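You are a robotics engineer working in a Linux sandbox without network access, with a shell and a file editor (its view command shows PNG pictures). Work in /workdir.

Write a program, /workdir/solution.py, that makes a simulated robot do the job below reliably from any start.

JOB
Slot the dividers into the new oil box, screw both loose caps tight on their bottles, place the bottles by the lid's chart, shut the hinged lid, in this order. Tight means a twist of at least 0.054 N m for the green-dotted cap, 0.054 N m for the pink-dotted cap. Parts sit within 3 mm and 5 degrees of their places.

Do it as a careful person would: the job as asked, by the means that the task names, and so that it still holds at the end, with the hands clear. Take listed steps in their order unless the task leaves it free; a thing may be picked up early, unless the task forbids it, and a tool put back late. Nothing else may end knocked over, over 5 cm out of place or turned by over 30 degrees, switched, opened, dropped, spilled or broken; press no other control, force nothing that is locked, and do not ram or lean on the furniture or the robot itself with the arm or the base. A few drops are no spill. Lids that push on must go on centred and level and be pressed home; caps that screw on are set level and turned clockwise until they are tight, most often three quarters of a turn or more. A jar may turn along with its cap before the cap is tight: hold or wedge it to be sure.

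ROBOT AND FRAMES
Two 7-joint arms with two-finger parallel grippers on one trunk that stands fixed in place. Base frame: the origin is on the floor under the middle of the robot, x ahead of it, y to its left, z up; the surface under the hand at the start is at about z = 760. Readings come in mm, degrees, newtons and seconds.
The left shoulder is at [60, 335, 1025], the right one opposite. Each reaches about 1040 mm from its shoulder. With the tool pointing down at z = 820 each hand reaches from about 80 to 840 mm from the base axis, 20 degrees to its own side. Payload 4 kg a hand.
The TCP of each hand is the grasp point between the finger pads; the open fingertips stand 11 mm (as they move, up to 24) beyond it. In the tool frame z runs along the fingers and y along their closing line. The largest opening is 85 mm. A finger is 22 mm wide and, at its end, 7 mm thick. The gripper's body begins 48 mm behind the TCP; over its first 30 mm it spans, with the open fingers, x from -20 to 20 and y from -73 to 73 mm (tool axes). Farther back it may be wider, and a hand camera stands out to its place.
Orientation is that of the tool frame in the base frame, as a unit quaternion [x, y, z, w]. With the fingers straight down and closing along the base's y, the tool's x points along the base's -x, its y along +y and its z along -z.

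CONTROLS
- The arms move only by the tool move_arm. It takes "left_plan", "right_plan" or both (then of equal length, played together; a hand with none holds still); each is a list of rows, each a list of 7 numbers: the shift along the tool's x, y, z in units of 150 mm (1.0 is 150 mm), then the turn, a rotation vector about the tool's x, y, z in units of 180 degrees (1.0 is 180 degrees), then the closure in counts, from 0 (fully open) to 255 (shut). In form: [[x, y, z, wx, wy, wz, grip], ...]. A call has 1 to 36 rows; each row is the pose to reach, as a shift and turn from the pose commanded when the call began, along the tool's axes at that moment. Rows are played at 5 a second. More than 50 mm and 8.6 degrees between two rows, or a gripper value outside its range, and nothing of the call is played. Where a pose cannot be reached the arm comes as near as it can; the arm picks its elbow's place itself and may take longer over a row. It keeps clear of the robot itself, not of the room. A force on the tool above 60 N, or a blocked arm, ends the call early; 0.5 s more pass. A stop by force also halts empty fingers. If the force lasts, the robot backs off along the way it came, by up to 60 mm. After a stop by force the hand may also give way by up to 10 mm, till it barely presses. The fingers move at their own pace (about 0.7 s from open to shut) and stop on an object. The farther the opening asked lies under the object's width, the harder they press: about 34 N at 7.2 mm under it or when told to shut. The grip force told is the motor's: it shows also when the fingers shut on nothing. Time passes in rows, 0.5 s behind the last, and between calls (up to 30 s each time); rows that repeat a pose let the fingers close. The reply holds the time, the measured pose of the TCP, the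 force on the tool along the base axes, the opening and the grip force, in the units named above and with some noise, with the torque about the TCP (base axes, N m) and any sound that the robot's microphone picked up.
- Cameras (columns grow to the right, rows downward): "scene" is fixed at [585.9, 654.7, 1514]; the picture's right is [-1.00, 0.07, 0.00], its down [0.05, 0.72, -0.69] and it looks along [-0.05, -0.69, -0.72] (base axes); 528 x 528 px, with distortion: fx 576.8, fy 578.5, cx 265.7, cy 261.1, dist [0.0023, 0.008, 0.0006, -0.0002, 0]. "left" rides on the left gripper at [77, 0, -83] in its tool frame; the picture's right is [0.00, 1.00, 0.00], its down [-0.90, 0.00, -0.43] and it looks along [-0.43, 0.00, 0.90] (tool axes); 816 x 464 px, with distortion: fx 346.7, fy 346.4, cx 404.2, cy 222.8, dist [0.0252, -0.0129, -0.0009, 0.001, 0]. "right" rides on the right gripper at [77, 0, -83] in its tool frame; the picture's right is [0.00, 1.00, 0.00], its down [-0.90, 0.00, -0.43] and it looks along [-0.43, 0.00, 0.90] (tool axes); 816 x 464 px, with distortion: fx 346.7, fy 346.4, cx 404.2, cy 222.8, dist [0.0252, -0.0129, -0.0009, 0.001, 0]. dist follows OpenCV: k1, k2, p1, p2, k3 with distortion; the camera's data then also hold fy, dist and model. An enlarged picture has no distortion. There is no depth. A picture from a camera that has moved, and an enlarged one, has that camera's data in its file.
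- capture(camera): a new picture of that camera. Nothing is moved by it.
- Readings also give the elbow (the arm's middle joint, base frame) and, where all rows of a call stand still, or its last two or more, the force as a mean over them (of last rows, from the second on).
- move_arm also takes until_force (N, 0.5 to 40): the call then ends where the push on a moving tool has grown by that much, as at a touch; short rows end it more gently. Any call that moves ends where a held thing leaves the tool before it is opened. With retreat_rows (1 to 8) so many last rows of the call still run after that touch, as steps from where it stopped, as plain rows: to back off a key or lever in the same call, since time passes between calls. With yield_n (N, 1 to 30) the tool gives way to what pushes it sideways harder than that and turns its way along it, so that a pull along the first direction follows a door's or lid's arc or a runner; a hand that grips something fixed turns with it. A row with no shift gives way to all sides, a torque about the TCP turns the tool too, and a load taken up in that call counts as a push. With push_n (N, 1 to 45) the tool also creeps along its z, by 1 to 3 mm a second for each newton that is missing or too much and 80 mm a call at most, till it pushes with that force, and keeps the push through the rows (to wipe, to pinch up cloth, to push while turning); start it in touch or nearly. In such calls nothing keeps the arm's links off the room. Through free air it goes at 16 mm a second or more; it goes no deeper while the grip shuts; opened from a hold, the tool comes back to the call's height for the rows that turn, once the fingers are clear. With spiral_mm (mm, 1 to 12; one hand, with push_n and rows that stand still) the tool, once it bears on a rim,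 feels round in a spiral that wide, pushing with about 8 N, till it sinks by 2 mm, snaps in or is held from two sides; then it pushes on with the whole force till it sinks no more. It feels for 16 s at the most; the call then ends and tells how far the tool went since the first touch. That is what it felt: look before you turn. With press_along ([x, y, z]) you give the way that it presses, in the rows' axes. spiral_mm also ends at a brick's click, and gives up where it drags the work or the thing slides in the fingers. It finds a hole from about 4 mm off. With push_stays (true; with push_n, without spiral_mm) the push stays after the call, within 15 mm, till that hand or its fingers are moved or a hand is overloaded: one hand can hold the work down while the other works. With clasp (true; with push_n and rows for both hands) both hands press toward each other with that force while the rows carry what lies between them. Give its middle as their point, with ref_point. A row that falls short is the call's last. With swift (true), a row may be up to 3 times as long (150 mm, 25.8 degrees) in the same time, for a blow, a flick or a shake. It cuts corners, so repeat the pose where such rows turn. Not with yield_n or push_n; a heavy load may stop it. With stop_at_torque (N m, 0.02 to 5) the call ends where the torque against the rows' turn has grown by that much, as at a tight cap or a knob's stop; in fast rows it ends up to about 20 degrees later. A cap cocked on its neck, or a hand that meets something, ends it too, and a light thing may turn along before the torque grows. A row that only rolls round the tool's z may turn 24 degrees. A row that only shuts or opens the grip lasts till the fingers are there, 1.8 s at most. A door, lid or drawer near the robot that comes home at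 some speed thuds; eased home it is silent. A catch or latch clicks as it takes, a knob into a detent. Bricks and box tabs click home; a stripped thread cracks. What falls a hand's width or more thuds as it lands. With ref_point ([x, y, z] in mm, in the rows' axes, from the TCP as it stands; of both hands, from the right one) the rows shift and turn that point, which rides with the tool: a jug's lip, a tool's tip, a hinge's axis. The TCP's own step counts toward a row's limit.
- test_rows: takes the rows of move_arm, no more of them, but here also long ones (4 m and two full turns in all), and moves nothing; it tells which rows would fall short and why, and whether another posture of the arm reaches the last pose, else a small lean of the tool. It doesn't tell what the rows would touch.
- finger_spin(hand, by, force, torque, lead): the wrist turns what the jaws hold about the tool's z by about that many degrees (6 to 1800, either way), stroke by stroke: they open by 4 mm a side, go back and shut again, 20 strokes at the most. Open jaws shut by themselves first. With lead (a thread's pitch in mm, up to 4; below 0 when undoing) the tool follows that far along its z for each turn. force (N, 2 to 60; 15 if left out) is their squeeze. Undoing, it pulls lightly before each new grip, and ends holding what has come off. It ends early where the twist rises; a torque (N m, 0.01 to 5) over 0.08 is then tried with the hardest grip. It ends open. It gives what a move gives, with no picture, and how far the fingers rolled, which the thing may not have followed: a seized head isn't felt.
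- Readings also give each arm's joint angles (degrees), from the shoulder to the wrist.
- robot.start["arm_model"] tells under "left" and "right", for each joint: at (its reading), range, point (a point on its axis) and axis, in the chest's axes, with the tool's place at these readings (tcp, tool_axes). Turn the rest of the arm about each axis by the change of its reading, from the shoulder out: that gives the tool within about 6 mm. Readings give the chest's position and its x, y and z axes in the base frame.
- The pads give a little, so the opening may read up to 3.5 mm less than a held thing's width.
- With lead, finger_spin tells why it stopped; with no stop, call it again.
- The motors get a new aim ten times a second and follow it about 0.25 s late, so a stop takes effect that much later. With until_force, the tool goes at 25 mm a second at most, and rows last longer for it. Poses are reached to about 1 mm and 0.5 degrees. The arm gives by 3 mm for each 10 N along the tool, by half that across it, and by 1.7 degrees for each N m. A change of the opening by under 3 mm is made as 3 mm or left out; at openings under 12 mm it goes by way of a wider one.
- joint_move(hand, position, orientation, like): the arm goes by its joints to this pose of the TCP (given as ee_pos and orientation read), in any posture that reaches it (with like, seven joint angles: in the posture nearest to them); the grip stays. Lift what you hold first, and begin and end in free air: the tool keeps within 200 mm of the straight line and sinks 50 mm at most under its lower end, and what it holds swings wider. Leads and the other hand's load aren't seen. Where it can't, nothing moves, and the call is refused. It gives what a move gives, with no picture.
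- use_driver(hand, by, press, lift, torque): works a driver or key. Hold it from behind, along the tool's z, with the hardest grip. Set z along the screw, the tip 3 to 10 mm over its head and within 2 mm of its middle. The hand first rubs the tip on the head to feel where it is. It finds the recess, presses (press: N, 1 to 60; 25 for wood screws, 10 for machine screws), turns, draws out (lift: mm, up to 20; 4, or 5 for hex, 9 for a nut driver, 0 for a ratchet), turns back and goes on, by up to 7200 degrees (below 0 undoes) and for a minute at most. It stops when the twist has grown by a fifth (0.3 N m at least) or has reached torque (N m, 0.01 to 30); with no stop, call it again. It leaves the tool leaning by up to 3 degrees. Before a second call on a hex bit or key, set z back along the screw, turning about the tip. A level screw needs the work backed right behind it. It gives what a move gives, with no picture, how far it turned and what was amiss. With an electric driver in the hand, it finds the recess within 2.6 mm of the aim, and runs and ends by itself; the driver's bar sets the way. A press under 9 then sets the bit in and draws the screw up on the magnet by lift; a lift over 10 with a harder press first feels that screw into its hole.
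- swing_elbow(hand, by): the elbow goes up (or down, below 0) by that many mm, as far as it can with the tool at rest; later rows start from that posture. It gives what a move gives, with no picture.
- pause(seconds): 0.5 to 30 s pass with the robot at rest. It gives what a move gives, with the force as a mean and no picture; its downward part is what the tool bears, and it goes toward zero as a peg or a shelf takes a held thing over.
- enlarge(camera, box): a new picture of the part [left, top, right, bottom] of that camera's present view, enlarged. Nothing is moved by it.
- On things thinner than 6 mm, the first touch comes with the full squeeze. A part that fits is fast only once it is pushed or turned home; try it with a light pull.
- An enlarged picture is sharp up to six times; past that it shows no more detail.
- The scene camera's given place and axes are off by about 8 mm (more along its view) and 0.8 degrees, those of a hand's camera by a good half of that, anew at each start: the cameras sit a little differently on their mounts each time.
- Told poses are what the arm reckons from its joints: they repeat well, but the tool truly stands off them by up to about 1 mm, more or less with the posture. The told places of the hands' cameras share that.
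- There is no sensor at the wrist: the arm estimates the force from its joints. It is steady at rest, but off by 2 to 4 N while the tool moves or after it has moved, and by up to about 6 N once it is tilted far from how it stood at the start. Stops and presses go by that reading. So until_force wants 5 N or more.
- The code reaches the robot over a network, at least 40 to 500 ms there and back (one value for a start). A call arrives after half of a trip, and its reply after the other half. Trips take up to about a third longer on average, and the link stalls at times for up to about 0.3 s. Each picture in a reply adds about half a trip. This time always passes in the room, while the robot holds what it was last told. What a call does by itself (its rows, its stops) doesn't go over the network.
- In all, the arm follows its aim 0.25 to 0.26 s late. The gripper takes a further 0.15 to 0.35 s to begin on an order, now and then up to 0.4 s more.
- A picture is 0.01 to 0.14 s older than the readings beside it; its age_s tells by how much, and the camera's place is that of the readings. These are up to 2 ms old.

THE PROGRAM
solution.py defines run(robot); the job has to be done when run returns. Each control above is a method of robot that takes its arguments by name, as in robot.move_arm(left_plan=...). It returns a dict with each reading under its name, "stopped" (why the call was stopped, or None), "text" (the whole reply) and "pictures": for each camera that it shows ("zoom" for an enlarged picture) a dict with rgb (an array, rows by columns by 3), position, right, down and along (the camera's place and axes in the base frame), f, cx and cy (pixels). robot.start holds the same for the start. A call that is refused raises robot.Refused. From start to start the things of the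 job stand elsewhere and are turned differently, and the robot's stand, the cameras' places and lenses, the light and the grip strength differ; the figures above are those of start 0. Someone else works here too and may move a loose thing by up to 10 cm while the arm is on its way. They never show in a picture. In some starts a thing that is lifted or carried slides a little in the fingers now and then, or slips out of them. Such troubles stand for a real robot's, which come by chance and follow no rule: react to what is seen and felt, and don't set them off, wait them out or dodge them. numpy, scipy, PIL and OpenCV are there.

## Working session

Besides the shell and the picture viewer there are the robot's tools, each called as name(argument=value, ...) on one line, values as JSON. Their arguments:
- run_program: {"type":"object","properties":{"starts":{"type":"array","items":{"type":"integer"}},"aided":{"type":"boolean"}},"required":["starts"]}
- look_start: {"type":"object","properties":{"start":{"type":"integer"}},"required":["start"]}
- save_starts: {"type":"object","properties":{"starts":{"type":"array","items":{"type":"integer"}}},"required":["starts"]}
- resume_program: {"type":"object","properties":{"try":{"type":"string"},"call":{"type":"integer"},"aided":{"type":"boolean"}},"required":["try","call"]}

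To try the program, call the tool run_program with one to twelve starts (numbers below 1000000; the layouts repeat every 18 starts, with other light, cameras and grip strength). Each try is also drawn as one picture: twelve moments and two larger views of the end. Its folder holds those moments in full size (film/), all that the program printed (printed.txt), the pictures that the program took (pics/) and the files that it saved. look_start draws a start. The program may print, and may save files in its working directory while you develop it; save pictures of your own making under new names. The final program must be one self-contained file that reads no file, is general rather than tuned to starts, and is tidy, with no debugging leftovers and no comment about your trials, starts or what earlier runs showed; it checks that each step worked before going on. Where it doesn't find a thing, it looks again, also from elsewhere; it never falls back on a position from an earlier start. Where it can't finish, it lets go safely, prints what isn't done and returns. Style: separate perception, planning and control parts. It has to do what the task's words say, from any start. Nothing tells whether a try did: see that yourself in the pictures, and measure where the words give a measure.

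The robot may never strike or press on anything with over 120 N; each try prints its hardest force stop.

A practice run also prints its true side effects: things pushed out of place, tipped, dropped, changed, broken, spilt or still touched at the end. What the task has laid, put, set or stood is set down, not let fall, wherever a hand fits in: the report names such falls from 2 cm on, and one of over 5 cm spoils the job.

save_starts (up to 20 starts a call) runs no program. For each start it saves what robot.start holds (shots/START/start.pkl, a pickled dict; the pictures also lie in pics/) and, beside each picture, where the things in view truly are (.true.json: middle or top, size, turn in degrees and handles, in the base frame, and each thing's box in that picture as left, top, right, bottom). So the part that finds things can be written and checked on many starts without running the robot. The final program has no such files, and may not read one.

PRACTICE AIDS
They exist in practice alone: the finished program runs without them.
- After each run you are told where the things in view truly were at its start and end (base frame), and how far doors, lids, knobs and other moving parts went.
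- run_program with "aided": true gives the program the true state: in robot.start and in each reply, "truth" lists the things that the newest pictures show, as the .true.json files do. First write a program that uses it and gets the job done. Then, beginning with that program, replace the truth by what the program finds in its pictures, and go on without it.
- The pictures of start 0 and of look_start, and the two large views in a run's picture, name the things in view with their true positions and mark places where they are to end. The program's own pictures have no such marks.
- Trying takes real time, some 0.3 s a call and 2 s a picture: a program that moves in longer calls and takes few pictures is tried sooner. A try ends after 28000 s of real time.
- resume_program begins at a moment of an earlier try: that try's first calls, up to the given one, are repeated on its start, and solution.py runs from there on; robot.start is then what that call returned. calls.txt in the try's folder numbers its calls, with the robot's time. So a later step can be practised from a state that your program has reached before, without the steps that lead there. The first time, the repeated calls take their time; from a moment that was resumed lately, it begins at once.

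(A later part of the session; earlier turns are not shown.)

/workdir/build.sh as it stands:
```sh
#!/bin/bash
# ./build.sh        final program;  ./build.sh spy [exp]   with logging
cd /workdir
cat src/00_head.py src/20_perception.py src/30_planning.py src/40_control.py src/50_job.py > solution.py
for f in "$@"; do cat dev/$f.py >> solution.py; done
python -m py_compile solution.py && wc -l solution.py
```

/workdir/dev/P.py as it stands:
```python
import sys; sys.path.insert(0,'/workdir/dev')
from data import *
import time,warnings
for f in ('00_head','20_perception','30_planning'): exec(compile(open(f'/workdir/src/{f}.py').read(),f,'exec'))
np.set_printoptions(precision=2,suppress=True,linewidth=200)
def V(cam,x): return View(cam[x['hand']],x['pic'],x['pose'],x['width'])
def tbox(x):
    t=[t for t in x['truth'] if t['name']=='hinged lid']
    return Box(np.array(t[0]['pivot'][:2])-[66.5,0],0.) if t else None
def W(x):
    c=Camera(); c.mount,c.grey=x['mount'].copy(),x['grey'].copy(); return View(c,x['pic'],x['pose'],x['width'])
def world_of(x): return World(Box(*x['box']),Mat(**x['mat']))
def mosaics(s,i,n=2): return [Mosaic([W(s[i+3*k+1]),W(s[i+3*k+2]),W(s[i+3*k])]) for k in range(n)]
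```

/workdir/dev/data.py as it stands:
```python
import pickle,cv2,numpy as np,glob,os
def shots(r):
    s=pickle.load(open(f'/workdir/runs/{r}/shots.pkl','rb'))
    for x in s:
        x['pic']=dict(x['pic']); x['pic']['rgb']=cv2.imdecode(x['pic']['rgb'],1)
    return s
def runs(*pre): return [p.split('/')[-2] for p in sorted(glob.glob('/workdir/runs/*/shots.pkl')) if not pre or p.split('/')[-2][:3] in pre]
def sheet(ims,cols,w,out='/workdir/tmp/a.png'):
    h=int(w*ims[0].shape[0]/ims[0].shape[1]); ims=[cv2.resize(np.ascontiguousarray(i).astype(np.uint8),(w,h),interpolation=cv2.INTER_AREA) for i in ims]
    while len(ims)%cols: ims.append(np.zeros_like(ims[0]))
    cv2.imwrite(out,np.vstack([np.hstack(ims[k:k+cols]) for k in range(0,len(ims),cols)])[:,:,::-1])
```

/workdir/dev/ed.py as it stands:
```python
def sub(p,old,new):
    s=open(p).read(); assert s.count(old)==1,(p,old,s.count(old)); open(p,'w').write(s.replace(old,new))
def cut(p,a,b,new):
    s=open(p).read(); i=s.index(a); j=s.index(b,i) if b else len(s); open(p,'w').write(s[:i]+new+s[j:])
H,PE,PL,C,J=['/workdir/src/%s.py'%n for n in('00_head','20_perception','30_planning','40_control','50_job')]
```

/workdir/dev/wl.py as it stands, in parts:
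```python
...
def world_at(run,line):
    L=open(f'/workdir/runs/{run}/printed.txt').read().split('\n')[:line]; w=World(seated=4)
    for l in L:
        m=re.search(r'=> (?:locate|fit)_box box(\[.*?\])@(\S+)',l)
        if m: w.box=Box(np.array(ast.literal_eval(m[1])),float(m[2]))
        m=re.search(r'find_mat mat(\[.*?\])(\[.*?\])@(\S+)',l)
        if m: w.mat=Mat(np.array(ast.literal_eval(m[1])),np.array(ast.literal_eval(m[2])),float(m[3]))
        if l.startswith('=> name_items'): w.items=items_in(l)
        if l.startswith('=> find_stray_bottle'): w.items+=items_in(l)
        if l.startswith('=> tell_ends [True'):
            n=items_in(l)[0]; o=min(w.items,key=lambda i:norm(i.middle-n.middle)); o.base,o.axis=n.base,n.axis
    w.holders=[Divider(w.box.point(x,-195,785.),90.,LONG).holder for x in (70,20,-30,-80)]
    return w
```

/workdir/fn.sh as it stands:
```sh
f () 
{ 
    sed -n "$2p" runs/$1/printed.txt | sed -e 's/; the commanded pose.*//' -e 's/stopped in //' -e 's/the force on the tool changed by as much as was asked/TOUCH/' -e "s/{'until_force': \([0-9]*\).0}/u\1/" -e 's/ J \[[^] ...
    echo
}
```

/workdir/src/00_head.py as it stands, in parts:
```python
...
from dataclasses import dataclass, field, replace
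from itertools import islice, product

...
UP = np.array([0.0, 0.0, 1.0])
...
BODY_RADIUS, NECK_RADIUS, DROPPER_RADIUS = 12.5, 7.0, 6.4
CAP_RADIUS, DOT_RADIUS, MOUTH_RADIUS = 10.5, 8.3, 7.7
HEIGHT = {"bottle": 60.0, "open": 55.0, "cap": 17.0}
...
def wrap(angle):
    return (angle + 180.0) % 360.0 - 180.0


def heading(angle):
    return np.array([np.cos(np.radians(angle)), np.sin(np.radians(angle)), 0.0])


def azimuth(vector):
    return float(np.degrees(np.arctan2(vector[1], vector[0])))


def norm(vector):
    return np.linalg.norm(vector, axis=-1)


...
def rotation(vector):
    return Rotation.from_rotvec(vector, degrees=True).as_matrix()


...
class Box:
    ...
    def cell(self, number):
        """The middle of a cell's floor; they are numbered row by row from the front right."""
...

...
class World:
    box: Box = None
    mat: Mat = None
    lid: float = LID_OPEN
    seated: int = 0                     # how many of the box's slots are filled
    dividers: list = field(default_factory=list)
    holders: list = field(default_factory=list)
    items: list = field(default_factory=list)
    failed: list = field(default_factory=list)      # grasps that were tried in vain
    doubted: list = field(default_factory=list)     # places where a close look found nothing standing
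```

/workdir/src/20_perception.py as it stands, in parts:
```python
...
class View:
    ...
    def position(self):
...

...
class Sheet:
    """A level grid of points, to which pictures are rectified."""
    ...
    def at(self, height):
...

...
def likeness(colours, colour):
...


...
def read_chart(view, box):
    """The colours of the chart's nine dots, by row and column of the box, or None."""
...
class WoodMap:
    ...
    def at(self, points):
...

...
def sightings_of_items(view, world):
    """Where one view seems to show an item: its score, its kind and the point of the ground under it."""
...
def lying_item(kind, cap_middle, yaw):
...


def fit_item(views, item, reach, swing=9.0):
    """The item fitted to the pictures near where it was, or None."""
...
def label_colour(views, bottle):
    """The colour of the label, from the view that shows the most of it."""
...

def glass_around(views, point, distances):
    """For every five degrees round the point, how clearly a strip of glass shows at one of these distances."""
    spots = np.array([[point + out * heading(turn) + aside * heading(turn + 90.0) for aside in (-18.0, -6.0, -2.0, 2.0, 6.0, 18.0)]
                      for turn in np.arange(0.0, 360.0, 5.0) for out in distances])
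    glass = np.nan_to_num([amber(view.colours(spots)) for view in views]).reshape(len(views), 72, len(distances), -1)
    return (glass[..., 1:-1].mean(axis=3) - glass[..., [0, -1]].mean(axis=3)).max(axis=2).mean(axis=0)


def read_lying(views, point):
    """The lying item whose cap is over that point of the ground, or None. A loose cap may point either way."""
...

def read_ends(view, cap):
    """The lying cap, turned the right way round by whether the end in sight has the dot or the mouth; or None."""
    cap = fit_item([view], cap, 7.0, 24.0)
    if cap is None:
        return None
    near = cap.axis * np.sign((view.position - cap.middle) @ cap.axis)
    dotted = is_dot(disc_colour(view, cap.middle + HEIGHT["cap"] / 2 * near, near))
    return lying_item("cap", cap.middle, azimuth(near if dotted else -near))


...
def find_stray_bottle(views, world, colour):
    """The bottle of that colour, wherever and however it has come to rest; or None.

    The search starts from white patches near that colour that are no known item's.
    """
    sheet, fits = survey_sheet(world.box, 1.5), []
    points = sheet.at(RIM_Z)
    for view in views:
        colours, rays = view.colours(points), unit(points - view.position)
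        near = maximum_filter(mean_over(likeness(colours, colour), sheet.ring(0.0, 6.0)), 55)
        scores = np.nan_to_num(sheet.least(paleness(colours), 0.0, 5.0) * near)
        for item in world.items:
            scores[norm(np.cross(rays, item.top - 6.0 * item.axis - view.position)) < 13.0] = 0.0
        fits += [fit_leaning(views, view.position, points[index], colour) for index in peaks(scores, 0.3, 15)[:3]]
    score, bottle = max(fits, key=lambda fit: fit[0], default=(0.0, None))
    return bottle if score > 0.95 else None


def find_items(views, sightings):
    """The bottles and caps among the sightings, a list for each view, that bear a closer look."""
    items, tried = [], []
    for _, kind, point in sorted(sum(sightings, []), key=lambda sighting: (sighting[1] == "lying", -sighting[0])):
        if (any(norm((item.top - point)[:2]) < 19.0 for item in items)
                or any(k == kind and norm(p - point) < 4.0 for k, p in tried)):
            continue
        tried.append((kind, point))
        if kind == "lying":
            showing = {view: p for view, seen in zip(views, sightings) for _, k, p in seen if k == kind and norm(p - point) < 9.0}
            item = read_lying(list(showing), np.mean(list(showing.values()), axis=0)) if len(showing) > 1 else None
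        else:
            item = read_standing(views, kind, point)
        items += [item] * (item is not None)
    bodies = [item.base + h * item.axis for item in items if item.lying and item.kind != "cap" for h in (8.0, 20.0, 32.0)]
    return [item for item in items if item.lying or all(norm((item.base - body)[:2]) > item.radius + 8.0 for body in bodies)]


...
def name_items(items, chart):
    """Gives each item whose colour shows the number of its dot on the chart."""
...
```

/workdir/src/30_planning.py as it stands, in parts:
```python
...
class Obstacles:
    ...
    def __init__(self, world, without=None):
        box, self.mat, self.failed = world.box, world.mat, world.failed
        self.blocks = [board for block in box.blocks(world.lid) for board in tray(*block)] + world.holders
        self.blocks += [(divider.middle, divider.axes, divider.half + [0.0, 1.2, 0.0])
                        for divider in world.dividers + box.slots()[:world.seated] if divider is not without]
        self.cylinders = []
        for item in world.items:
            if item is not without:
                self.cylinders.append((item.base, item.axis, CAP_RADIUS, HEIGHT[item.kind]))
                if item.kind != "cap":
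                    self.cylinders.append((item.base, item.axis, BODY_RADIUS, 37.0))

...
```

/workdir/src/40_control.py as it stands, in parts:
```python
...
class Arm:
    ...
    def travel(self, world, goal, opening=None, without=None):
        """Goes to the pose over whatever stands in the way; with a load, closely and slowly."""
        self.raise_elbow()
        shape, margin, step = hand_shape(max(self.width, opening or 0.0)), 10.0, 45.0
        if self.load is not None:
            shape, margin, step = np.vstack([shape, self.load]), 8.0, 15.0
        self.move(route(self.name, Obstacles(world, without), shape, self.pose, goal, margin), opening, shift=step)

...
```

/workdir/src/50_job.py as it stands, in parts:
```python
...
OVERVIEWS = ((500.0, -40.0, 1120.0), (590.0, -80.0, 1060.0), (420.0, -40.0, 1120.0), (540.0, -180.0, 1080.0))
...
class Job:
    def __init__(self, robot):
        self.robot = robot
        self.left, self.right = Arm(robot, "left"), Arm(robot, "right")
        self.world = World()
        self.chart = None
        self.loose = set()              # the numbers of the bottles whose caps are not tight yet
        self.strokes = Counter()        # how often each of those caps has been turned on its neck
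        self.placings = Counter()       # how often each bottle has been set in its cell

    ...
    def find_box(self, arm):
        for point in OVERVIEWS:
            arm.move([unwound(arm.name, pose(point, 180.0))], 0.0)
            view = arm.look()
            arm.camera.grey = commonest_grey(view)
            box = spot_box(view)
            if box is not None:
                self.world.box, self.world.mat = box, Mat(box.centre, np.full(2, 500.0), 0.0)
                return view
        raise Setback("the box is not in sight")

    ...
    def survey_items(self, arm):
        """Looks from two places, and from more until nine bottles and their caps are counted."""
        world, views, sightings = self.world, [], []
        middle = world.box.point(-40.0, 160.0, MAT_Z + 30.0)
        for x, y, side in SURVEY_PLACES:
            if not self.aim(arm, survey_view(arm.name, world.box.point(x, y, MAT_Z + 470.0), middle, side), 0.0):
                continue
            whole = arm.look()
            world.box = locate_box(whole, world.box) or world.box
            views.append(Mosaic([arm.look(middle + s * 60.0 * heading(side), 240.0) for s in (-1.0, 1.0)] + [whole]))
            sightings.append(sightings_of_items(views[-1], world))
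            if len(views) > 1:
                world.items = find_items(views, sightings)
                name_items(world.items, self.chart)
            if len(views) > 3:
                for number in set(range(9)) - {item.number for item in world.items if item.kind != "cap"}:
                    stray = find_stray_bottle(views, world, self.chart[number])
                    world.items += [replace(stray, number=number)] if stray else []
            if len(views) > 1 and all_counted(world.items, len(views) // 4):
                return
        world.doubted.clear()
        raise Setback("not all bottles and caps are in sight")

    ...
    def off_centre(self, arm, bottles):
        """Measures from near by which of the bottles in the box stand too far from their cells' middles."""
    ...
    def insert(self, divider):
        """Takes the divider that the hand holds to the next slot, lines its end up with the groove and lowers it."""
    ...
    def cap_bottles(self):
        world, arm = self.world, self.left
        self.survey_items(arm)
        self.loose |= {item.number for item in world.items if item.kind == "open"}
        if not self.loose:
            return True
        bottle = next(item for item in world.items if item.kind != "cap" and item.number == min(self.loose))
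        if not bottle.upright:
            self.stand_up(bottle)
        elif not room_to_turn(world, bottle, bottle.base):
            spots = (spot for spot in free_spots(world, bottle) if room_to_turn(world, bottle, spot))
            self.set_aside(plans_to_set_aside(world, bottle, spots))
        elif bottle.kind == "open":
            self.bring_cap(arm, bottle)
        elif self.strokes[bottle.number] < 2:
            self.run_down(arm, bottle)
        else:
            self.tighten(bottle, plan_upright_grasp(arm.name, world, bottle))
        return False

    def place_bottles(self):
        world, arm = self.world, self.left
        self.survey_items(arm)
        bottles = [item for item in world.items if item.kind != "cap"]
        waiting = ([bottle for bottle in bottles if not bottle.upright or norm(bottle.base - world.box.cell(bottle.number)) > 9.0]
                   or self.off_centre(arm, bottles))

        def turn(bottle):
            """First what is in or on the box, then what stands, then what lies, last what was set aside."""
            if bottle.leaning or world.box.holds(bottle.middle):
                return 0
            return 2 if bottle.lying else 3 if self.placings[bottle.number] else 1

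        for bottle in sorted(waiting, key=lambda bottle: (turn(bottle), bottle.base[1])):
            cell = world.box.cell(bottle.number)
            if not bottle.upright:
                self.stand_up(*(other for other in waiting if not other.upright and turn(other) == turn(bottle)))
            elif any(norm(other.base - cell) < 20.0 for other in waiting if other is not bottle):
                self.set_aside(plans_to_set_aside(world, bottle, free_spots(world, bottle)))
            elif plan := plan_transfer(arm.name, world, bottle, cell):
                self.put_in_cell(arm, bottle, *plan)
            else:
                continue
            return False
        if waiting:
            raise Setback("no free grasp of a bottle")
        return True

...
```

```bash
cd /workdir/dev && cat t_items.py | head -40; python - <<'E'
import sys; sys.path.insert(0,'.')
from P import *
s=shots('033_start600')
for t in s[105]['truth']: print(t)
E
```

```text
from t_prof import *
NAMES=['juniper','mandarin','pepper','rose','chamomile','jasmine','clove','lime','patchouli']
def judge(items,T):
    out=[]; err=[]; used=set()
    for k,c,ly,n,yaw in T:
        m=[i for i in items if i.kind==k and i.lying==ly and norm((i.middle-c)[:2])<7]
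        if not m: out.append('MISS %s %s%s'%(k,n,' lying'*ly)); continue
        i=m[0]; used.add(id(i)); err.append(i.middle-c)
        if i.number is not None and NAMES[i.number]!={'green-dotted':'lime','pink-dotted':'rose'}.get(n,n): out.append('WRONG %s as %s'%(n,NAMES[i.number]))
        if ly and abs(wrap(2*(azimuth(i.axis)-yaw-90)))/2>4: out.append('yaw %s %.0f/%.0f'%(n,azimuth(i.axis),yaw+90))
    out+=['FALSE %s %s %s'%(i.kind,i.base.round(),i.axis.round(1)) for i in items if id(i) not in used]
    err=np.array(err); return out,np.abs(err-np.median(err,0)).max().round(1)
if __name__=='__main__':
  for r in runs(*sys.argv[1:]):
    s=shots(r); idx=[k for k,x in enumerate(s) if x['tag']=='survey_items' and x['target'] is None]
    if not idx: continue
    c=[x for x in s if x['tag']=='look_at_chart'][-1]; chart=read_chart(W(c),Box(*c['box']))
    groups=[]
    for k in idx:
        if groups and groups[-1][-1]==k-3: groups[-1].append(k)
        else: groups.append([k])
    for g in groups:
        w=world_of(s[g[1]+1] if len(g)>1 else s[g[0]]); t=time.time(); ms=[mosaics(s,k,1)[0] for k in g]; sg=[sightings_of_items(m,w) for m in ms]; t1=time.time()-t
        for n in sorted({2,len(g)}):
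            if n>len(g): continue
            t=time.time(); items=find_items(ms[:n],sg[:n]); name_items(items,chart); res=judge(items,titems(*s[g[0]:g[0]+3*n]))
            if res[0] or len(groups)<3: print(r,g[0],n,[len(q) for q in sg[:n]],*res,'%.1f %.1f'%(t1/len(g),time.time()-t))
{'name': 'long divider', 'centre': [490.0, 48.0, 790.0], 'size': [122.0, 3.0, 32.0], 'yaw': 0.0, 'tilt': 0, 'foot_top_z': [774.0, 806.0]}
{'name': 'short divider', 'centre': [511.0, 29.0, 790.0], 'size': [113.0, 3.0, 32.0], 'yaw': -90.0, 'tilt': 180, 'foot_top_z': [774.0, 806.0]}
{'name': 'long divider', 'centre': [490.0, 10.0, 790.0], 'size': [122.0, 3.0, 32.0], 'yaw': 0.0, 'tilt': 0, 'foot_top_z': [774.0, 806.0]}
{'name': 'short divider', 'centre': [470.0, 29.0, 790.0], 'size': [113.0, 3.0, 32.0], 'yaw': -90.0, 'tilt': 180, 'foot_top_z': [774.0, 806.0]}
{'name': 'patchouli oil bottle', 'centre': [500.0, 213.0, 799.0], 'size': [25.0, 25.0, 60.0], 'yaw': -115.0, 'tilt': 0, 'foot_top_z': [769.0, 829.0]}
{'name': 'lime oil bottle', 'centre': [442.0, 136.0, 797.0], 'size': [25.0, 25.0, 56.0], 'yaw': -166.0, 'tilt': 0, 'foot_top_z': [769.0, 825.0]}
{'name': 'clove oil bottle', 'centre': [556.0, 136.0, 799.0], 'size': [25.0, 25.0, 60.0], 'yaw': 137.0, 'tilt': 0, 'foot_top_z': [769.0, 829.0]}
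{'name': 'jasmine oil bottle', 'centre': [537.0, 380.0, 790.0], 'size': [25.0, 25.0, 60.0], 'yaw': -19.0, 'tilt': 0, 'foot_top_z': [760.0, 820.0]}
{'name': 'chamomile oil bottle', 'centre': [532.0, 272.0, 799.0], 'size': [25.0, 25.0, 60.0], 'yaw': 95.0, 'tilt': 0, 'foot_top_z': [769.0, 829.0]}
{'name': 'rose oil bottle', 'centre': [372.0, -42.0, 781.0], 'size': [25.0, 25.0, 56.0], 'yaw': 110.0, 'tilt': 90, 'foot_top_z': [764.0, 799.0]}
{'name': 'pepper oil bottle', 'centre': [497.0, 122.0, 799.0], 'size': [25.0, 25.0, 60.0], 'yaw': 68.0, 'tilt': 0, 'foot_top_z': [769.0, 829.0]}
{'name': 'mandarin oil bottle', 'centre': [399.0, 246.0, 799.0], 'size': [25.0, 25.0, 60.0], 'yaw': -11.0, 'tilt': 0, 'foot_top_z': [769.0, 829.0]}
{'name': 'juniper oil bottle', 'centre': [587.0, 228.0, 799.0], 'size': [25.0, 25.0, 60.0], 'yaw': 14.0, 'tilt': 0, 'foot_top_z': [769.0, 829.0]}
{'name': 'green-dotted cap', 'centre': [442.0, 136.0, 820.0], 'size': [21.0, 20.0, 17.0], 'yaw': 7.0, 'tilt': 0, 'foot_top_z': [811.0, 829.0]}
{'name': 'pink-dotted cap', 'centre': [394.0, -34.0, 781.0], 'size': [21.0, 20.0, 17.0], 'yaw': 110.0, 'tilt': 90, 'foot_top_z': [769.0, 794.0]}
{'name': 'hinged lid', 'centre': [603.0, 29.0, 868.0], 'handles': [[609.0, 29.0, 936.0]], 'moves': 'turns', 'axis': [0.0, 1.0, 0.0], 'pivot': [557.0, 29.0, 813.0], 'now': 108.0, 'shut_open': [0.0, 108.0]}
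```

```bash
cd /workdir/dev && cat > mk_lying.py <<'E'
from P import *
import P
class Patch:
    def __init__(s,m,p):
        s.position=m.position.copy(); s.low=p[:2]-95; sh=Sheet(s.low,s.low+190,0.6); s.im=m.colours(sh.at(788.)).astype(np.float16)
    def colours(s,pts):
        r=pts-s.position; q=((s.position[:2]+r[...,:2]*(788-s.position[2])/r[...,2:]-s.low)/0.6)[...,::-1].astype(np.float32)
        return cv2.remap(s.im.astype(np.float32),q.reshape(-1,*q.shape[-2:]),None,cv2.INTER_LINEAR,borderMode=cv2.BORDER_CONSTANT,borderValue=(np.nan,)*3).reshape(pts.shape)
if __name__=='__main__':
  out=[]; part=int(sys.argv[1])
  for r in [r for r in runs() if r[:3]>='021'][part::2]:
    s=shots(r); idx=[k for k,x in enumerate(s) if x['tag']=='survey_items' and x['target'] is None]
    if not idx or not s[idx[0]]['truth']: continue
    x=[x for x in s if x['tag']=='look_at_chart'][-1]; chart=read_chart(W(x),Box(*x['box']))
    groups=[]
    for k in idx:
        if groups and groups[-1][-1]==k-3 and norm(s[k]['pose'][:3]-s[groups[-1][0]]['pose'][:3])>25: groups[-1].append(k)
        else: groups.append([k])
    seen={}
    for gi,g in enumerate(groups):
        if len(g)<2 or g[-1]+2>=len(s): continue
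        T={t['name']:t for k in range(g[0],g[-1]+3) for t in s[k]['truth'] if 'oil' in t['name'] or 'cap' in t['name']}
        key=tuple(sorted((n,*np.round(np.array(t['centre'])/8)) for n,t in T.items() if t['tilt']>20))
        seen[key]=seen.get(key,0)+1
        if seen[key]>(2 if key else 1) and not (r=='033_start600' and gi<16): continue
        w=world_of(s[g[1]+1]); ms=[mosaics(s,k,1)[0] for k in g]; sg=[sightings_of_items(m,w) for m in ms]
        calls=[]; orig=P.read_lying
        def rec(views,point,*a): calls.append((views,point)); return orig(views,point,*a)
        P.read_lying=rec
        for n in sorted({2,len(g)}): find_items(ms[:n],sg[:n])
        P.read_lying=orig
        for views,point in calls: out.append(dict(run=r,k=g[0],point=point,views=[vars(Patch(m,point)) for m in views],chart=chart,truth=[t for t in T.values() if norm((np.array(t['centre'])-point)[:2])<60]))
    print(r,len(out),flush=True)
  pickle.dump(out,open(f'/workdir/tmp/lying{part}.pkl','wb'))
E
(OMP_NUM_THREADS=1 python mk_lying.py 0 > /tmp/l0.txt 2>&1 & OMP_NUM_THREADS=1 python mk_lying.py 1 > /tmp/l1.txt 2>&1; wait); tail -2 /tmp/l0.txt /tmp/l1.txt
```

```text
tail: option used in invalid context -- 2
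```

```bash
cd /workdir/dev && tail -n2 /tmp/l0.txt; tail -n2 /tmp/l1.txt; ls -la ../tmp/*.pkl; cat > t_lying.py <<'E'
from mk_lying import *
D=sum((pickle.load(open(f'/workdir/tmp/lying{k}.pkl','rb')) for k in (0,1)),[])
for d in D:
    vs=[]
    for v in d['views']:
        p=Patch.__new__(Patch); vars(p).update(v); p.im=p.im.astype(np.float32); vs.append(p)
    d['views']=vs; d['cls']='none'; d['yaw']=None; P_=d['point']
    for t in d['truth']:
        c=np.array(t['centre'],float)
        if 'oil' in t['name'] and t['tilt']>20:
            for s in (1,-1):
                a=heading(t['yaw']+90)*s
                if norm((c+22*a-P_)[:2])<9: d['cls']='bottle' if abs(t['tilt']-90)<6 and c[2]<786 else 'lean'; d['yaw']=azimuth(a); d['name']=t['name']; d['err']=(c+22*a-P_)[:2]
    if d['cls']=='none':
        for t in d['truth']:
            if 'cap' in t['name'] and abs(t['tilt']-90)<10 and norm((np.array(t['centre'])-P_)[:2])<9: d['cls']='cap'
Patch.colours=lambda s,pts: cv2.remap(s.im,(lambda q:q.reshape(-1,*q.shape[-2:]))(((s.position[:2]+(pts-s.position)[...,:2]*(788-s.position[2])/(pts-s.position)[...,2:]-s.low)/0.6)[...,::-1].astype(np.float32)),None,cv2.INTER_LINEAR,borderMode=cv2.BORDER_CONSTANT,borderValue=(np.nan,)*3).reshape(pts.shape)
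if __name__=='__main__':
    print(Counter(d['cls'] for d in D)); print(Counter(d.get('name') for d in D if d['cls']=='bottle')); print(np.abs([d['err'] for d in D if d['cls']=='bottle']).max(0))
    res=Counter()
    for d in D:
        r=read_lying(d['views'],d['point'],*[d['chart']][:read_lying.__code__.co_argcount-2]); k=(d['cls'],r and r.kind)
        if k==('bottle','bottle') and abs(wrap(azimuth(r.axis)-d['yaw']))>12: k=('bottle','wrongyaw')
        res[k]+=1
        if k[0] in('bottle','cap') and k[0]!=k[1] or k==('none','bottle'): print(d['run'],d['k'],len(d['views']),d['point'].round(),d.get('name'),k)
    print(res)
E
python t_lying.py | tail -50
```

```text
033_start605 336
033_start607 338
033_start604 785
033_start606 785
-rw-r--r-- 1 agent agent       2160 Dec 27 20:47 ../tmp/cal.pkl
-rw-r--r-- 1 agent agent   83257526 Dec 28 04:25 ../tmp/ly.pkl
-rw-r--r-- 1 agent agent  426445282 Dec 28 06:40 ../tmp/lying0.pkl
-rw-r--r-- 1 agent agent 1063376814 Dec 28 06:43 ../tmp/lying1.pkl
-rw-r--r-- 1 agent agent     102092 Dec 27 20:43 ../tmp/shots.pkl
Counter({'none': 733, 'bottle': 271, 'cap': 119})
Counter({'jasmine oil bottle': 91, 'mandarin oil bottle': 81, 'chamomile oil bottle': 30, 'rose oil bottle': 25, 'clove oil bottle': 16, 'juniper oil bottle': 12, 'pepper oil bottle': 10, 'lime oil bottle': 4, 'patchouli oil bottle': 2})
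[4.81 6.05]
029_start381 71 2 [423.  78. 769.] None ('cap', 'bottle')
033_start600 105 2 [392. -28. 769.] rose oil bottle ('bottle', 'wrongyaw')
033_start600 113 2 [392. -29. 769.] rose oil bottle ('bottle', 'cap')
033_start600 113 5 [392. -29. 769.] rose oil bottle ('bottle', 'cap')
033_start600 131 2 [391. -29. 769.] rose oil bottle ('bottle', 'cap')
033_start600 131 3 [392. -30. 769.] rose oil bottle ('bottle', 'cap')
033_start600 145 2 [392. -29. 769.] rose oil bottle ('bottle', 'wrongyaw')
033_start600 145 5 [392. -29. 769.] rose oil bottle ('bottle', 'cap')
033_start600 163 2 [392. -29. 769.] rose oil bottle ('bottle', 'cap')
033_start600 163 5 [392. -29. 769.] rose oil bottle ('bottle', 'cap')
033_start600 181 2 [392. -29. 769.] rose oil bottle ('bottle', 'cap')
033_start600 181 5 [392. -29. 769.] rose oil bottle ('bottle', 'cap')
033_start600 199 2 [392. -29. 769.] rose oil bottle ('bottle', 'wrongyaw')
033_start600 207 2 [392. -29. 769.] rose oil bottle ('bottle', 'cap')
033_start600 207 5 [392. -29. 769.] rose oil bottle ('bottle', 'cap')
033_start600 225 2 [392. -30. 769.] rose oil bottle ('bottle', 'cap')
033_start600 225 5 [392. -29. 769.] rose oil bottle ('bottle', 'cap')
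033_start600 243 2 [392. -29. 769.] rose oil bottle ('bottle', 'cap')
033_start600 243 5 [392. -29. 769.] rose oil bottle ('bottle', 'cap')
Counter({('none', None): 732, ('bottle', 'bottle'): 253, ('cap', 'cap'): 118, ('bottle', 'cap'): 15, ('bottle', 'wrongyaw'): 3, ('cap', 'bottle'): 1, ('none', 'cap'): 1})
```

```bash
cd /workdir/dev && cat > /tmp/a2.py <<'E'
from t_lying import *
def strips(views,point,distances,feature):
    spots=np.array([[point+out*heading(turn)+aside*heading(turn+90.) for aside in (-18.,-6.,-2.,2.,6.,18.)] for turn in np.arange(0.,360.,5.) for out in distances])
    v=np.nan_to_num([feature(view.colours(spots)) for view in views]).reshape(len(views),72,len(distances),-1)
    return (v[...,1:-1].mean(axis=3)-v[...,[0,-1]].mean(axis=3)).mean(axis=0), v
rows=[]
for d in D:
    if d['cls']=='none' and read_lying(d['views'],d['point']) is None and hash(d['run'])%1: continue
    p=d['point']+22*UP
    sho=glass_around(d['views'],p,np.arange(12.,19.,1.5)); foot=glass_around(d['views'],p,np.arange(45.,56.,1.5))
    lab=np.max([strips(d['views'],p,np.arange(27.,42.,3.),lambda c:likeness(c,k))[0].mean(axis=1) for k in d['chart']],axis=0)
    out=[]
    for f in (np.minimum(sho,foot),np.minimum(sho,lab),np.minimum(sho,(lab+foot)/2),(sho+lab+foot)/3,np.minimum(sho,np.maximum(lab,foot))):
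        g=gaussian_filter1d(f,1.,mode='wrap'); out+=[g.max(),0 if d['yaw'] is None else abs(wrap(5*g.argmax()+180-d['yaw']))]
    rows.append((d['cls'],out,d))
for m in range(5):
    print('method',m)
    for c in ('bottle','cap','none'):
        a=np.array([r[1][2*m:2*m+2] for r in rows if r[0]==c]); s=np.sort(a[:,0]); print('  ',c,(s[:10] if c=='bottle' else s[-8:]).round(2),'yawerr',np.sort(a[:,1])[-3:].round())
print([(r[2]['name'][:4],r[2]['run'],round(r[1][2],2)) for r in sorted([r for r in rows if r[0]=='bottle'],key=lambda r:r[1][2])[:10]])
E
PYTHONPATH=.:$PYTHONPATH python /tmp/a2.py
```

```text
method 0
   bottle [0.26 0.3  0.31 0.32 0.32 0.34 0.34 0.34 0.35 0.36] yawerr [180. 180. 180.]
   cap [0.24 0.25 0.25 0.26 0.27 0.34 0.38 0.64] yawerr [0. 0. 0.]
   none [0.23 0.23 0.23 0.23 0.24 0.24 0.31 0.31] yawerr [0. 0. 0.]
method 1
   bottle [0.12 0.12 0.12 0.12 0.13 0.13 0.13 0.13 0.13 0.13] yawerr [45. 50. 50.]
   cap [0.2  0.2  0.2  0.2  0.21 0.24 0.25 0.26] yawerr [0. 0. 0.]
   none [0.2  0.2  0.21 0.22 0.22 0.23 0.23 0.23] yawerr [0. 0. 0.]
method 2
   bottle [0.33 0.34 0.34 0.34 0.35 0.36 0.36 0.36 0.36 0.36] yawerr [15. 15. 15.]
   cap [0.22 0.23 0.23 0.24 0.25 0.31 0.35 0.37] yawerr [0. 0. 0.]
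   none [0.18 0.18 0.18 0.18 0.22 0.22 0.25 0.25] yawerr [0. 0. 0.]
method 3
   bottle [0.41 0.43 0.43 0.44 0.44 0.44 0.44 0.44 0.44 0.44] yawerr [15. 15. 15.]
   cap [0.33 0.33 0.35 0.35 0.36 0.37 0.45 0.46] yawerr [0. 0. 0.]
   none [0.42 0.42 0.43 0.43 0.43 0.43 0.45 0.45] yawerr [0. 0. 0.]
method 4
   bottle [0.45 0.46 0.47 0.47 0.47 0.48 0.48 0.48 0.48 0.49] yawerr [15. 15. 15.]
   cap [0.25 0.25 0.26 0.26 0.27 0.34 0.38 0.64] yawerr [0. 0. 0.]
   none [0.23 0.23 0.23 0.23 0.25 0.25 0.31 0.31] yawerr [0. 0. 0.]
[('mand', '033_start603', np.float32(0.12)), ('mand', '033_start603', np.float32(0.12)), ('mand', '033_start603', np.float32(0.12)), ('mand', '033_start603', np.float32(0.12)), ('mand', '033_start603', np.float32(0.13)), ('mand', '031_start207', np.float32(0.13)), ('mand', '033_start603', np.float32(0.13)), ('mand', '033_start603', np.float32(0.13)), ('mand', '030_start413', np.float32(0.13)), ('mand', '033_start198', np.float32(0.13))]
```

```bash
cd /workdir/dev && cat > /tmp/a2.py <<'E'
from t_lying import *
def strips(views,point,distances,feature):
    spots=np.array([[point+out*heading(turn)+aside*heading(turn+90.) for aside in (-18.,-6.,-2.,2.,6.,18.)] for turn in np.arange(0.,360.,5.) for out in distances])
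    v=np.nan_to_num([feature(view.colours(spots)) for view in views]).reshape(len(views),72,len(distances),-1)
    return v[...,1:-1].mean(axis=(0,2,3)), v[...,[0,-1]].mean(axis=(0,2,3))
rows=[]
for d in D:
    p=d['point']+22*UP
    sho=glass_around(d['views'],p,np.arange(12.,19.,1.5)); foot=glass_around(d['views'],p,np.arange(45.,56.,1.5))
    L=np.array([strips(d['views'],p,np.arange(27.,42.,3.),lambda c:likeness(c,k)) for k in d['chart']]); on=L[:,0].max(0); lab=(L[:,0]-L[:,1]).max(0); half=(L[:,0]-.5*L[:,1]).max(0)
    out=[]
    for f in (np.minimum(sho,on),np.minimum(sho,half),np.minimum(np.minimum(sho,on),np.maximum(lab,foot)),np.minimum(sho,(on+np.maximum(lab,foot))/2),sho*on,sho*(on+np.maximum(lab,foot))/2,sho*(on+foot)/2,sho*half):
        g=gaussian_filter1d(f,1.,mode='wrap'); out+=[g.max(),0 if d['yaw'] is None else abs(wrap(5*g.argmax()+180-d['yaw']))]
    rows.append((d['cls'],out,d))
for m in range(8):
    print('method',m)
    for c in ('bottle','cap','none'):
        a=np.array([r[1][2*m:2*m+2] for r in rows if r[0]==c]); s=np.sort(a[:,0]); print('  ',c,(s[:10] if c=='bottle' else s[-8:]).round(2),'yawerr',np.sort(a[:,1])[-3:].round())
print([(r[2]['name'][:4],r[2]['run'],round(float(r[1][0]),2)) for r in sorted([r for r in rows if r[0]=='bottle'],key=lambda r:r[1][0])[:10]])
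E
PYTHONPATH=.:$PYTHONPATH python /tmp/a2.py
```

```text
method 0
   bottle [0.48 0.49 0.49 0.51 0.51 0.51 0.52 0.52 0.53 0.54] yawerr [57. 62. 62.]
   cap [0.49 0.49 0.5  0.5  0.5  0.5  0.53 0.54] yawerr [0. 0. 0.]
   none [0.53 0.62 0.62 0.62 0.62 0.64 0.64 0.71] yawerr [0. 0. 0.]
method 1
   bottle [0.39 0.39 0.39 0.4  0.4  0.4  0.4  0.4  0.4  0.4 ] yawerr [57. 57. 57.]
   cap [0.33 0.33 0.34 0.34 0.35 0.36 0.39 0.4 ] yawerr [0. 0. 0.]
   none [0.44 0.46 0.46 0.47 0.48 0.48 0.49 0.49] yawerr [0. 0. 0.]
method 2
   bottle [0.45 0.46 0.47 0.47 0.47 0.47 0.48 0.48 0.48 0.48] yawerr [15. 15. 15.]
   cap [0.25 0.25 0.26 0.26 0.27 0.34 0.38 0.38] yawerr [0. 0. 0.]
   none [0.23 0.23 0.23 0.23 0.25 0.25 0.31 0.31] yawerr [0. 0. 0.]
method 3
   bottle [0.48 0.49 0.5  0.51 0.51 0.51 0.51 0.51 0.52 0.52] yawerr [15. 15. 15.]
   cap [0.36 0.36 0.37 0.38 0.39 0.4  0.4  0.54] yawerr [0. 0. 0.]
   none [0.44 0.46 0.46 0.47 0.48 0.48 0.49 0.49] yawerr [0. 0. 0.]
method 4
   bottle [0.3  0.33 0.33 0.34 0.34 0.35 0.35 0.35 0.37 0.37] yawerr [62. 62. 62.]
   cap [0.28 0.29 0.31 0.31 0.31 0.32 0.34 0.39] yawerr [0. 0. 0.]
   none [0.43 0.5  0.5  0.51 0.51 0.54 0.54 0.58] yawerr [0. 0. 0.]
method 5
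   bottle [0.3  0.31 0.33 0.33 0.33 0.33 0.33 0.34 0.34 0.35] yawerr [17. 57. 62.]
   cap [0.17 0.17 0.17 0.18 0.19 0.21 0.28 0.37] yawerr [0. 0. 0.]
   none [0.27 0.32 0.32 0.32 0.32 0.33 0.33 0.37] yawerr [0. 0. 0.]
method 6
   bottle [0.3  0.3  0.32 0.33 0.33 0.33 0.33 0.34 0.34 0.35] yawerr [15. 15. 17.]
   cap [0.16 0.16 0.16 0.17 0.19 0.2  0.28 0.37] yawerr [0. 0. 0.]
   none [0.27 0.29 0.31 0.31 0.32 0.32 0.33 0.33] yawerr [0. 0. 0.]
method 7
   bottle [0.19 0.2  0.2  0.21 0.21 0.21 0.21 0.21 0.22 0.22] yawerr [57. 62. 62.]
   cap [0.16 0.16 0.16 0.16 0.17 0.17 0.18 0.21] yawerr [0. 0. 0.]
   none [0.26 0.29 0.29 0.31 0.31 0.32 0.32 0.37] yawerr [0. 0. 0.]
[('clov', '026_start383', 0.48), ('lime', '030_start383', 0.49), ('jasm', '029_start383', 0.49), ('clov', '029_start383', 0.51), ('clov', '029_start383', 0.51), ('jasm', '026_start383', 0.51), ('clov', '029_start383', 0.52), ('clov', '029_start383', 0.52), ('jasm', '030_start383', 0.53), ('jasm', '029_start383', 0.54)]
```

```bash
cd /workdir && cat dev/ed.py; . ./fn.sh; f 033_start198 688,722 190
```

```text
def sub(p,old,new):
    s=open(p).read(); assert s.count(old)==1,(p,old,s.count(old)); open(p,'w').write(s.replace(old,new))
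def cut(p,a,b,new):
    s=open(p).read(); i=s.index(a); j=s.index(b,i) if b else len(s); open(p,'w').write(s[:i]+new+s[j:])
H,PE,PL,C,J=['/workdir/src/%s.py'%n for n in('00_head','20_perception','30_planning','40_control','50_job')]
=> look_closely bottle#7[542.8, 100.4, 769.0]
  l 496 move 1  [538.5, 103.3, 862.0] -30 18 0 F [0.7, 0.4, 1.2] w 32.8 0 t 985.9 
  l 497 move 5 u6 [537.7, 103.8, 838.8] -30 18 0 F [1.9, 1.1, 1.7] w 32.8 0 t 988.1 
  l 498 move 1  [537.9, 103.5, 839.3] -30 18 0 F [1.8, 1.0, 1.9] w 19.1 33 t 989.6 
      HELD l green-dotted cap [-0.6, -0.4, 20.1] tilt 0
  l 499 move 1  [537.6, 102.3, 848.9] -30 18 0 F [1.3, 0.7, 0.5] w 19.1 32 t 990.8 
      HELD l green-dotted cap [-0.3, -0.7, 19.8] tilt 0
      TRUE lime oil bottle [543.0, 100.0, 807.0] -167.0 0
      TRUE green-dotted cap [543.0, 100.0, 830.0] -66.0 0
  l 500 move 16  [622.8, -21.2, 893.5] -15 18 0 F [0.1, 1.7, 0.9] w 19.1 33 t 995.2 
      HELD l green-dotted cap [-6.3, -0.9, 29.0] tilt 4
      TRUE lime oil bottle [625.0, -20.0, 841.0] -158.0 4
      TRUE green-dotted cap [626.0, -21.0, 864.0] -57.0 4
  l 501 move 11 u6 [623.1, -21.2, 855.1] -15 18 -0 F [0.8, 2.4, 2.6] w 19.1 33 t 998.4 ["row 11 (left hand): TOUCH
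      HELD l green-dotted cap [-6.3, -1.0, 28.5] tilt 4
      TRUE lime oil bottle [624.0, -20.0, 803.0] -158.0 4
      TRUE green-dotted cap [626.0, -21.0, 826.0] -57.0 4
  l 502 move 1  [622.7, -20.9, 858.1] -15 18 -0 F [0.5, 1.3, 1.1] w 19.1 32 t 999.6 
      HELD l green-dotted cap [-6.7, -0.5, 28.4] tilt 4
      TRUE lime oil bottle [624.0, -20.0, 806.0] -158.0 4
      TRUE green-dotted cap [625.0, -21.0, 829.0] -57.0 4
  l 503 move 4 u6 [622.9, -21.2, 855.0] -15 18 -0 F [0.1, 1.5, 1.3] w 19.1 33 t 1001.0 ["row 3 (left hand): TOUCH
      HELD l green-dotted cap [-6.1, -1.0, 28.5] tilt 4
      TRUE lime oil bottle [624.0, -20.0, 803.0] -158.0 4
      TRUE green-dotted cap [626.0, -21.0, 826.0] -57.0 4
Setback: the thing met something before it was down
== let_go left
  l 504 move 2  [621.5, -21.1, 905.3] -15 18 -0 F [0.7, 1.0, -0.3] w 19.1 33 t 1002.5 
      HELD l green-dotted cap [-5.8, -1.0, 28.9] tilt 4
      TRUE lime oil bottle [623.0, -20.0, 853.0] -158.0 4
      TRUE green-dotted cap [625.0, -21.0, 876.0] -57.0 4
  l 505 move 5  [537.1, 103.3, 883.5] -29 18 0 F [-0.5, 1.0, 0.4] w 19.1 34 t 1004.5 
      HELD l green-dotted cap [-6.2, -0.3, 29.0] tilt 3
      TRUE lime oil bottle [539.0, 104.0, 831.0] -173.0 3
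      TRUE green-dotted cap [540.0, 102.0, 854.0] -72.0 3
```

```bash
cd /workdir/dev && cat > /tmp/e.py <<'E'
from ed import *
cut(PE,'def glass_around(','def read_ends(','''def strips_around(views, point, span, feature):
    """A feature on strips as wide as a bottle, and by how much it is less beside them: for each view,
    for every five degrees round the point, and for each distance from it in that span."""
    spots = np.array([[out, aside, 0.0] for out in np.arange(*span, 1.5) for aside in (-18.0, -6.0, -2.0, 2.0, 6.0, 18.0)])
    spots = point + spots @ rotation(np.outer(np.arange(0.0, -360.0, -5.0), UP))
    values = np.nan_to_num([feature(view.colours(spots)) for view in views]).reshape(len(views), 72, -1, 6)
    inside = values[..., 1:-1].mean(axis=3)
    return np.array([inside, inside - values[..., [0, -1]].mean(axis=3)])


def read_lying(views, point, chart):
    """The lying item whose cap is over that point of the ground, or None. A loose cap may point either way.

    A bottle shows a shoulder of glass, a label in one of the chart's colours, and its sides there or at its foot.
    """
    over = point + 22.0 * UP
    shoulder, foot = (strips_around(views, over, span, amber)[1].max(axis=2).mean(axis=0)
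                      for span in ((12.0, 19.0), (45.0, 56.0)))
    label, sides = np.max([strips_around(views, over, (27.0, 40.0), partial(likeness, colour=colour)).mean(axis=(1, 3))
                           for colour in chart], axis=0)
    body = gaussian_filter1d(np.min([shoulder, label, np.maximum(sides, foot)], axis=0), 1.0, mode="wrap")
    if body.max() > 0.42:
        bottle = fit_item(views, lying_item("bottle", point + BODY_RADIUS * UP, 5.0 * body.argmax() + 180.0), 4.0, 24.0)
        return bottle and replace(bottle, colour=label_colour(views, bottle))
    return fit_item(views, lying_item("cap", point + CAP_RADIUS * UP, 0.0), 4.0, 90.0)


''')
sub(H,'from itertools import','from functools import partial\nfrom itertools import')
sub(PE,'def find_items(views, sightings):','def find_items(views, sightings, chart):')
sub(PE,'np.mean(list(showing.values()), axis=0)) if','np.mean(list(showing.values()), axis=0), chart) if')
sub(J,'find_items(views, sightings)','find_items(views, sightings, self.chart)')
sub(PE,"that are no known item's.","that are no known bottle's.")
sub(PE,'''        for item in world.items:
            scores[norm(np.cross(rays, item.top - 6.0 * item.axis - view.position)) < 13.0] = 0.0''','''        for bottle in world.bottles:
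            scores[norm(np.cross(rays, bottle.top - 6.0 * bottle.axis - view.position)) < 13.0] = 0.0''')
sub(H,'''found nothing standing
''','''found nothing standing

    @property
    def bottles(self):
        return [item for item in self.items if item.kind != "cap"]
''')
sub(J,'''                for number in set(range(9)) - {item.number for item in world.items if item.kind != "cap"}:
                    stray = find_stray_bottle(views, world, self.chart[number])
                    world.items += [replace(stray, number=number)] if stray else []
''','''                for number in set(range(9)) - {bottle.number for bottle in world.bottles}:
                    if stray := find_stray_bottle(views, world, self.chart[number]):
                        world.items = [item for item in world.items if not is_cap_of(item, stray)]
                        world.items.append(replace(stray, number=number))
''')
sub(PE,'''def find_items(''','''def is_cap_of(item, bottle):
    """Whether what was taken for a loose cap is the one on that bottle."""
    return item.kind == "cap" and norm((item.middle - bottle.top + HEIGHT["cap"] / 2 * bottle.axis)[:2]) < 15.0


def find_items(''')
sub(J,'''next(item for item in world.items if item.kind != "cap" and item.number == min(self.loose))''','''next(bottle for bottle in world.bottles if bottle.number == min(self.loose))''')
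sub(J,'''        bottles = [item for item in world.items if item.kind != "cap"]
        waiting = ([bottle for bottle in bottles if not bottle.upright or norm(bottle.base - world.box.cell(bottle.number)) > 9.0]
                   or self.off_centre(arm, bottles))
''','''        waiting = [bottle for bottle in world.bottles
                   if not bottle.upright or norm(bottle.base - world.box.cell(bottle.number)) > 9.0]
        waiting = waiting or self.off_centre(arm, world.bottles)
''')
sub(C,'np.vstack([shape, self.load]), 8.0, 15.0','np.vstack([shape, self.load]), 13.0, 15.0')
E
PYTHONPATH=.:$PYTHONPATH python /tmp/e.py && time python t_lying.py | tail; cat > /tmp/a3.py <<'E'
from P import *
s=shots('033_start600'); x=[x for x in s if x['tag']=='look_at_chart'][-1]; chart=read_chart(W(x),Box(*x['box']))
for k0 in (113,163):
    ms=mosaics(s,k0,4); w=world_of(s[k0+4]); sg=[sightings_of_items(m,w) for m in ms]
    t=time.time(); w.items=find_items(ms,sg,chart); name_items(w.items,chart); print(time.time()-t,[(i.kind,i.number,i.base.round(),i.axis.round(2)) for i in w.items if not i.upright])
    b=[i for i in w.items if i.number==3][0]; cap=lying_item('cap',b.top-8.5*b.axis,20.); w.items=[i for i in w.items if i is not b]+[cap]
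    st=find_stray_bottle(ms,w,chart[3]); print(st, st and is_cap_of(cap,st), st and st.tilt)
E
PYTHONPATH=.:$PYTHONPATH python /tmp/a3.py
```

```text
Counter({'none': 733, 'bottle': 271, 'cap': 119})
Counter({'jasmine oil bottle': 91, 'mandarin oil bottle': 81, 'chamomile oil bottle': 30, 'rose oil bottle': 25, 'clove oil bottle': 16, 'juniper oil bottle': 12, 'pepper oil bottle': 10, 'lime oil bottle': 4, 'patchouli oil bottle': 2})
[4.81 6.05]
Counter({('none', None): 732, ('bottle', 'bottle'): 271, ('cap', 'cap'): 119, ('none', 'cap'): 1})
1.9691746234893799 [('bottle', 3, array([345., -50., 782.]), array([0.95, 0.32, 0.  ]))]
Item(kind='bottle', base=array([343.83, -50.96, 781.78]), axis=array([ 0.94,  0.33, -0.01]), colour=array([2.28, 1.43, 1.69], dtype=float32), number=None) True 90.59619599107944
2.832531690597534 [('bottle', 3, array([345., -51., 782.]), array([0.94, 0.34, 0.  ]))]
Item(kind='bottle', base=array([344.4 , -51.45, 782.62]), axis=array([ 0.94,  0.34, -0.01]), colour=array([2.28, 1.43, 1.69], dtype=float32), number=None) True 90.68244816620103
real	1m55.025s
user	1m46.874s
sys	0m7.710s
```

```bash
cd /workdir/dev && cat > /tmp/e.py <<'E'
from ed import *
sub(H,'import islice, product','import cycle, islice, product')
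sub(J,'''        self.chart = None
''','''        self.chart = None
        self.overviews = cycle(OVERVIEWS)
''')
sub(J,'for point in OVERVIEWS:','for point in islice(self.overviews, len(OVERVIEWS)):')
E
PYTHONPATH=.:$PYTHONPATH python /tmp/e.py; cd ..; ./build.sh spy; grep -l "slipped out" runs/0[23]*/printed.txt | tr '\n' ' ' | sed 's/runs\///g; s/\/printed.txt//g'
```

```text
2502 solution.py
020_start0 027_start404 028_start411 029_start404 030_start207 030_start404 030_start411 031_start198 031_start207 031_start418 033_start198 033_start600 
```

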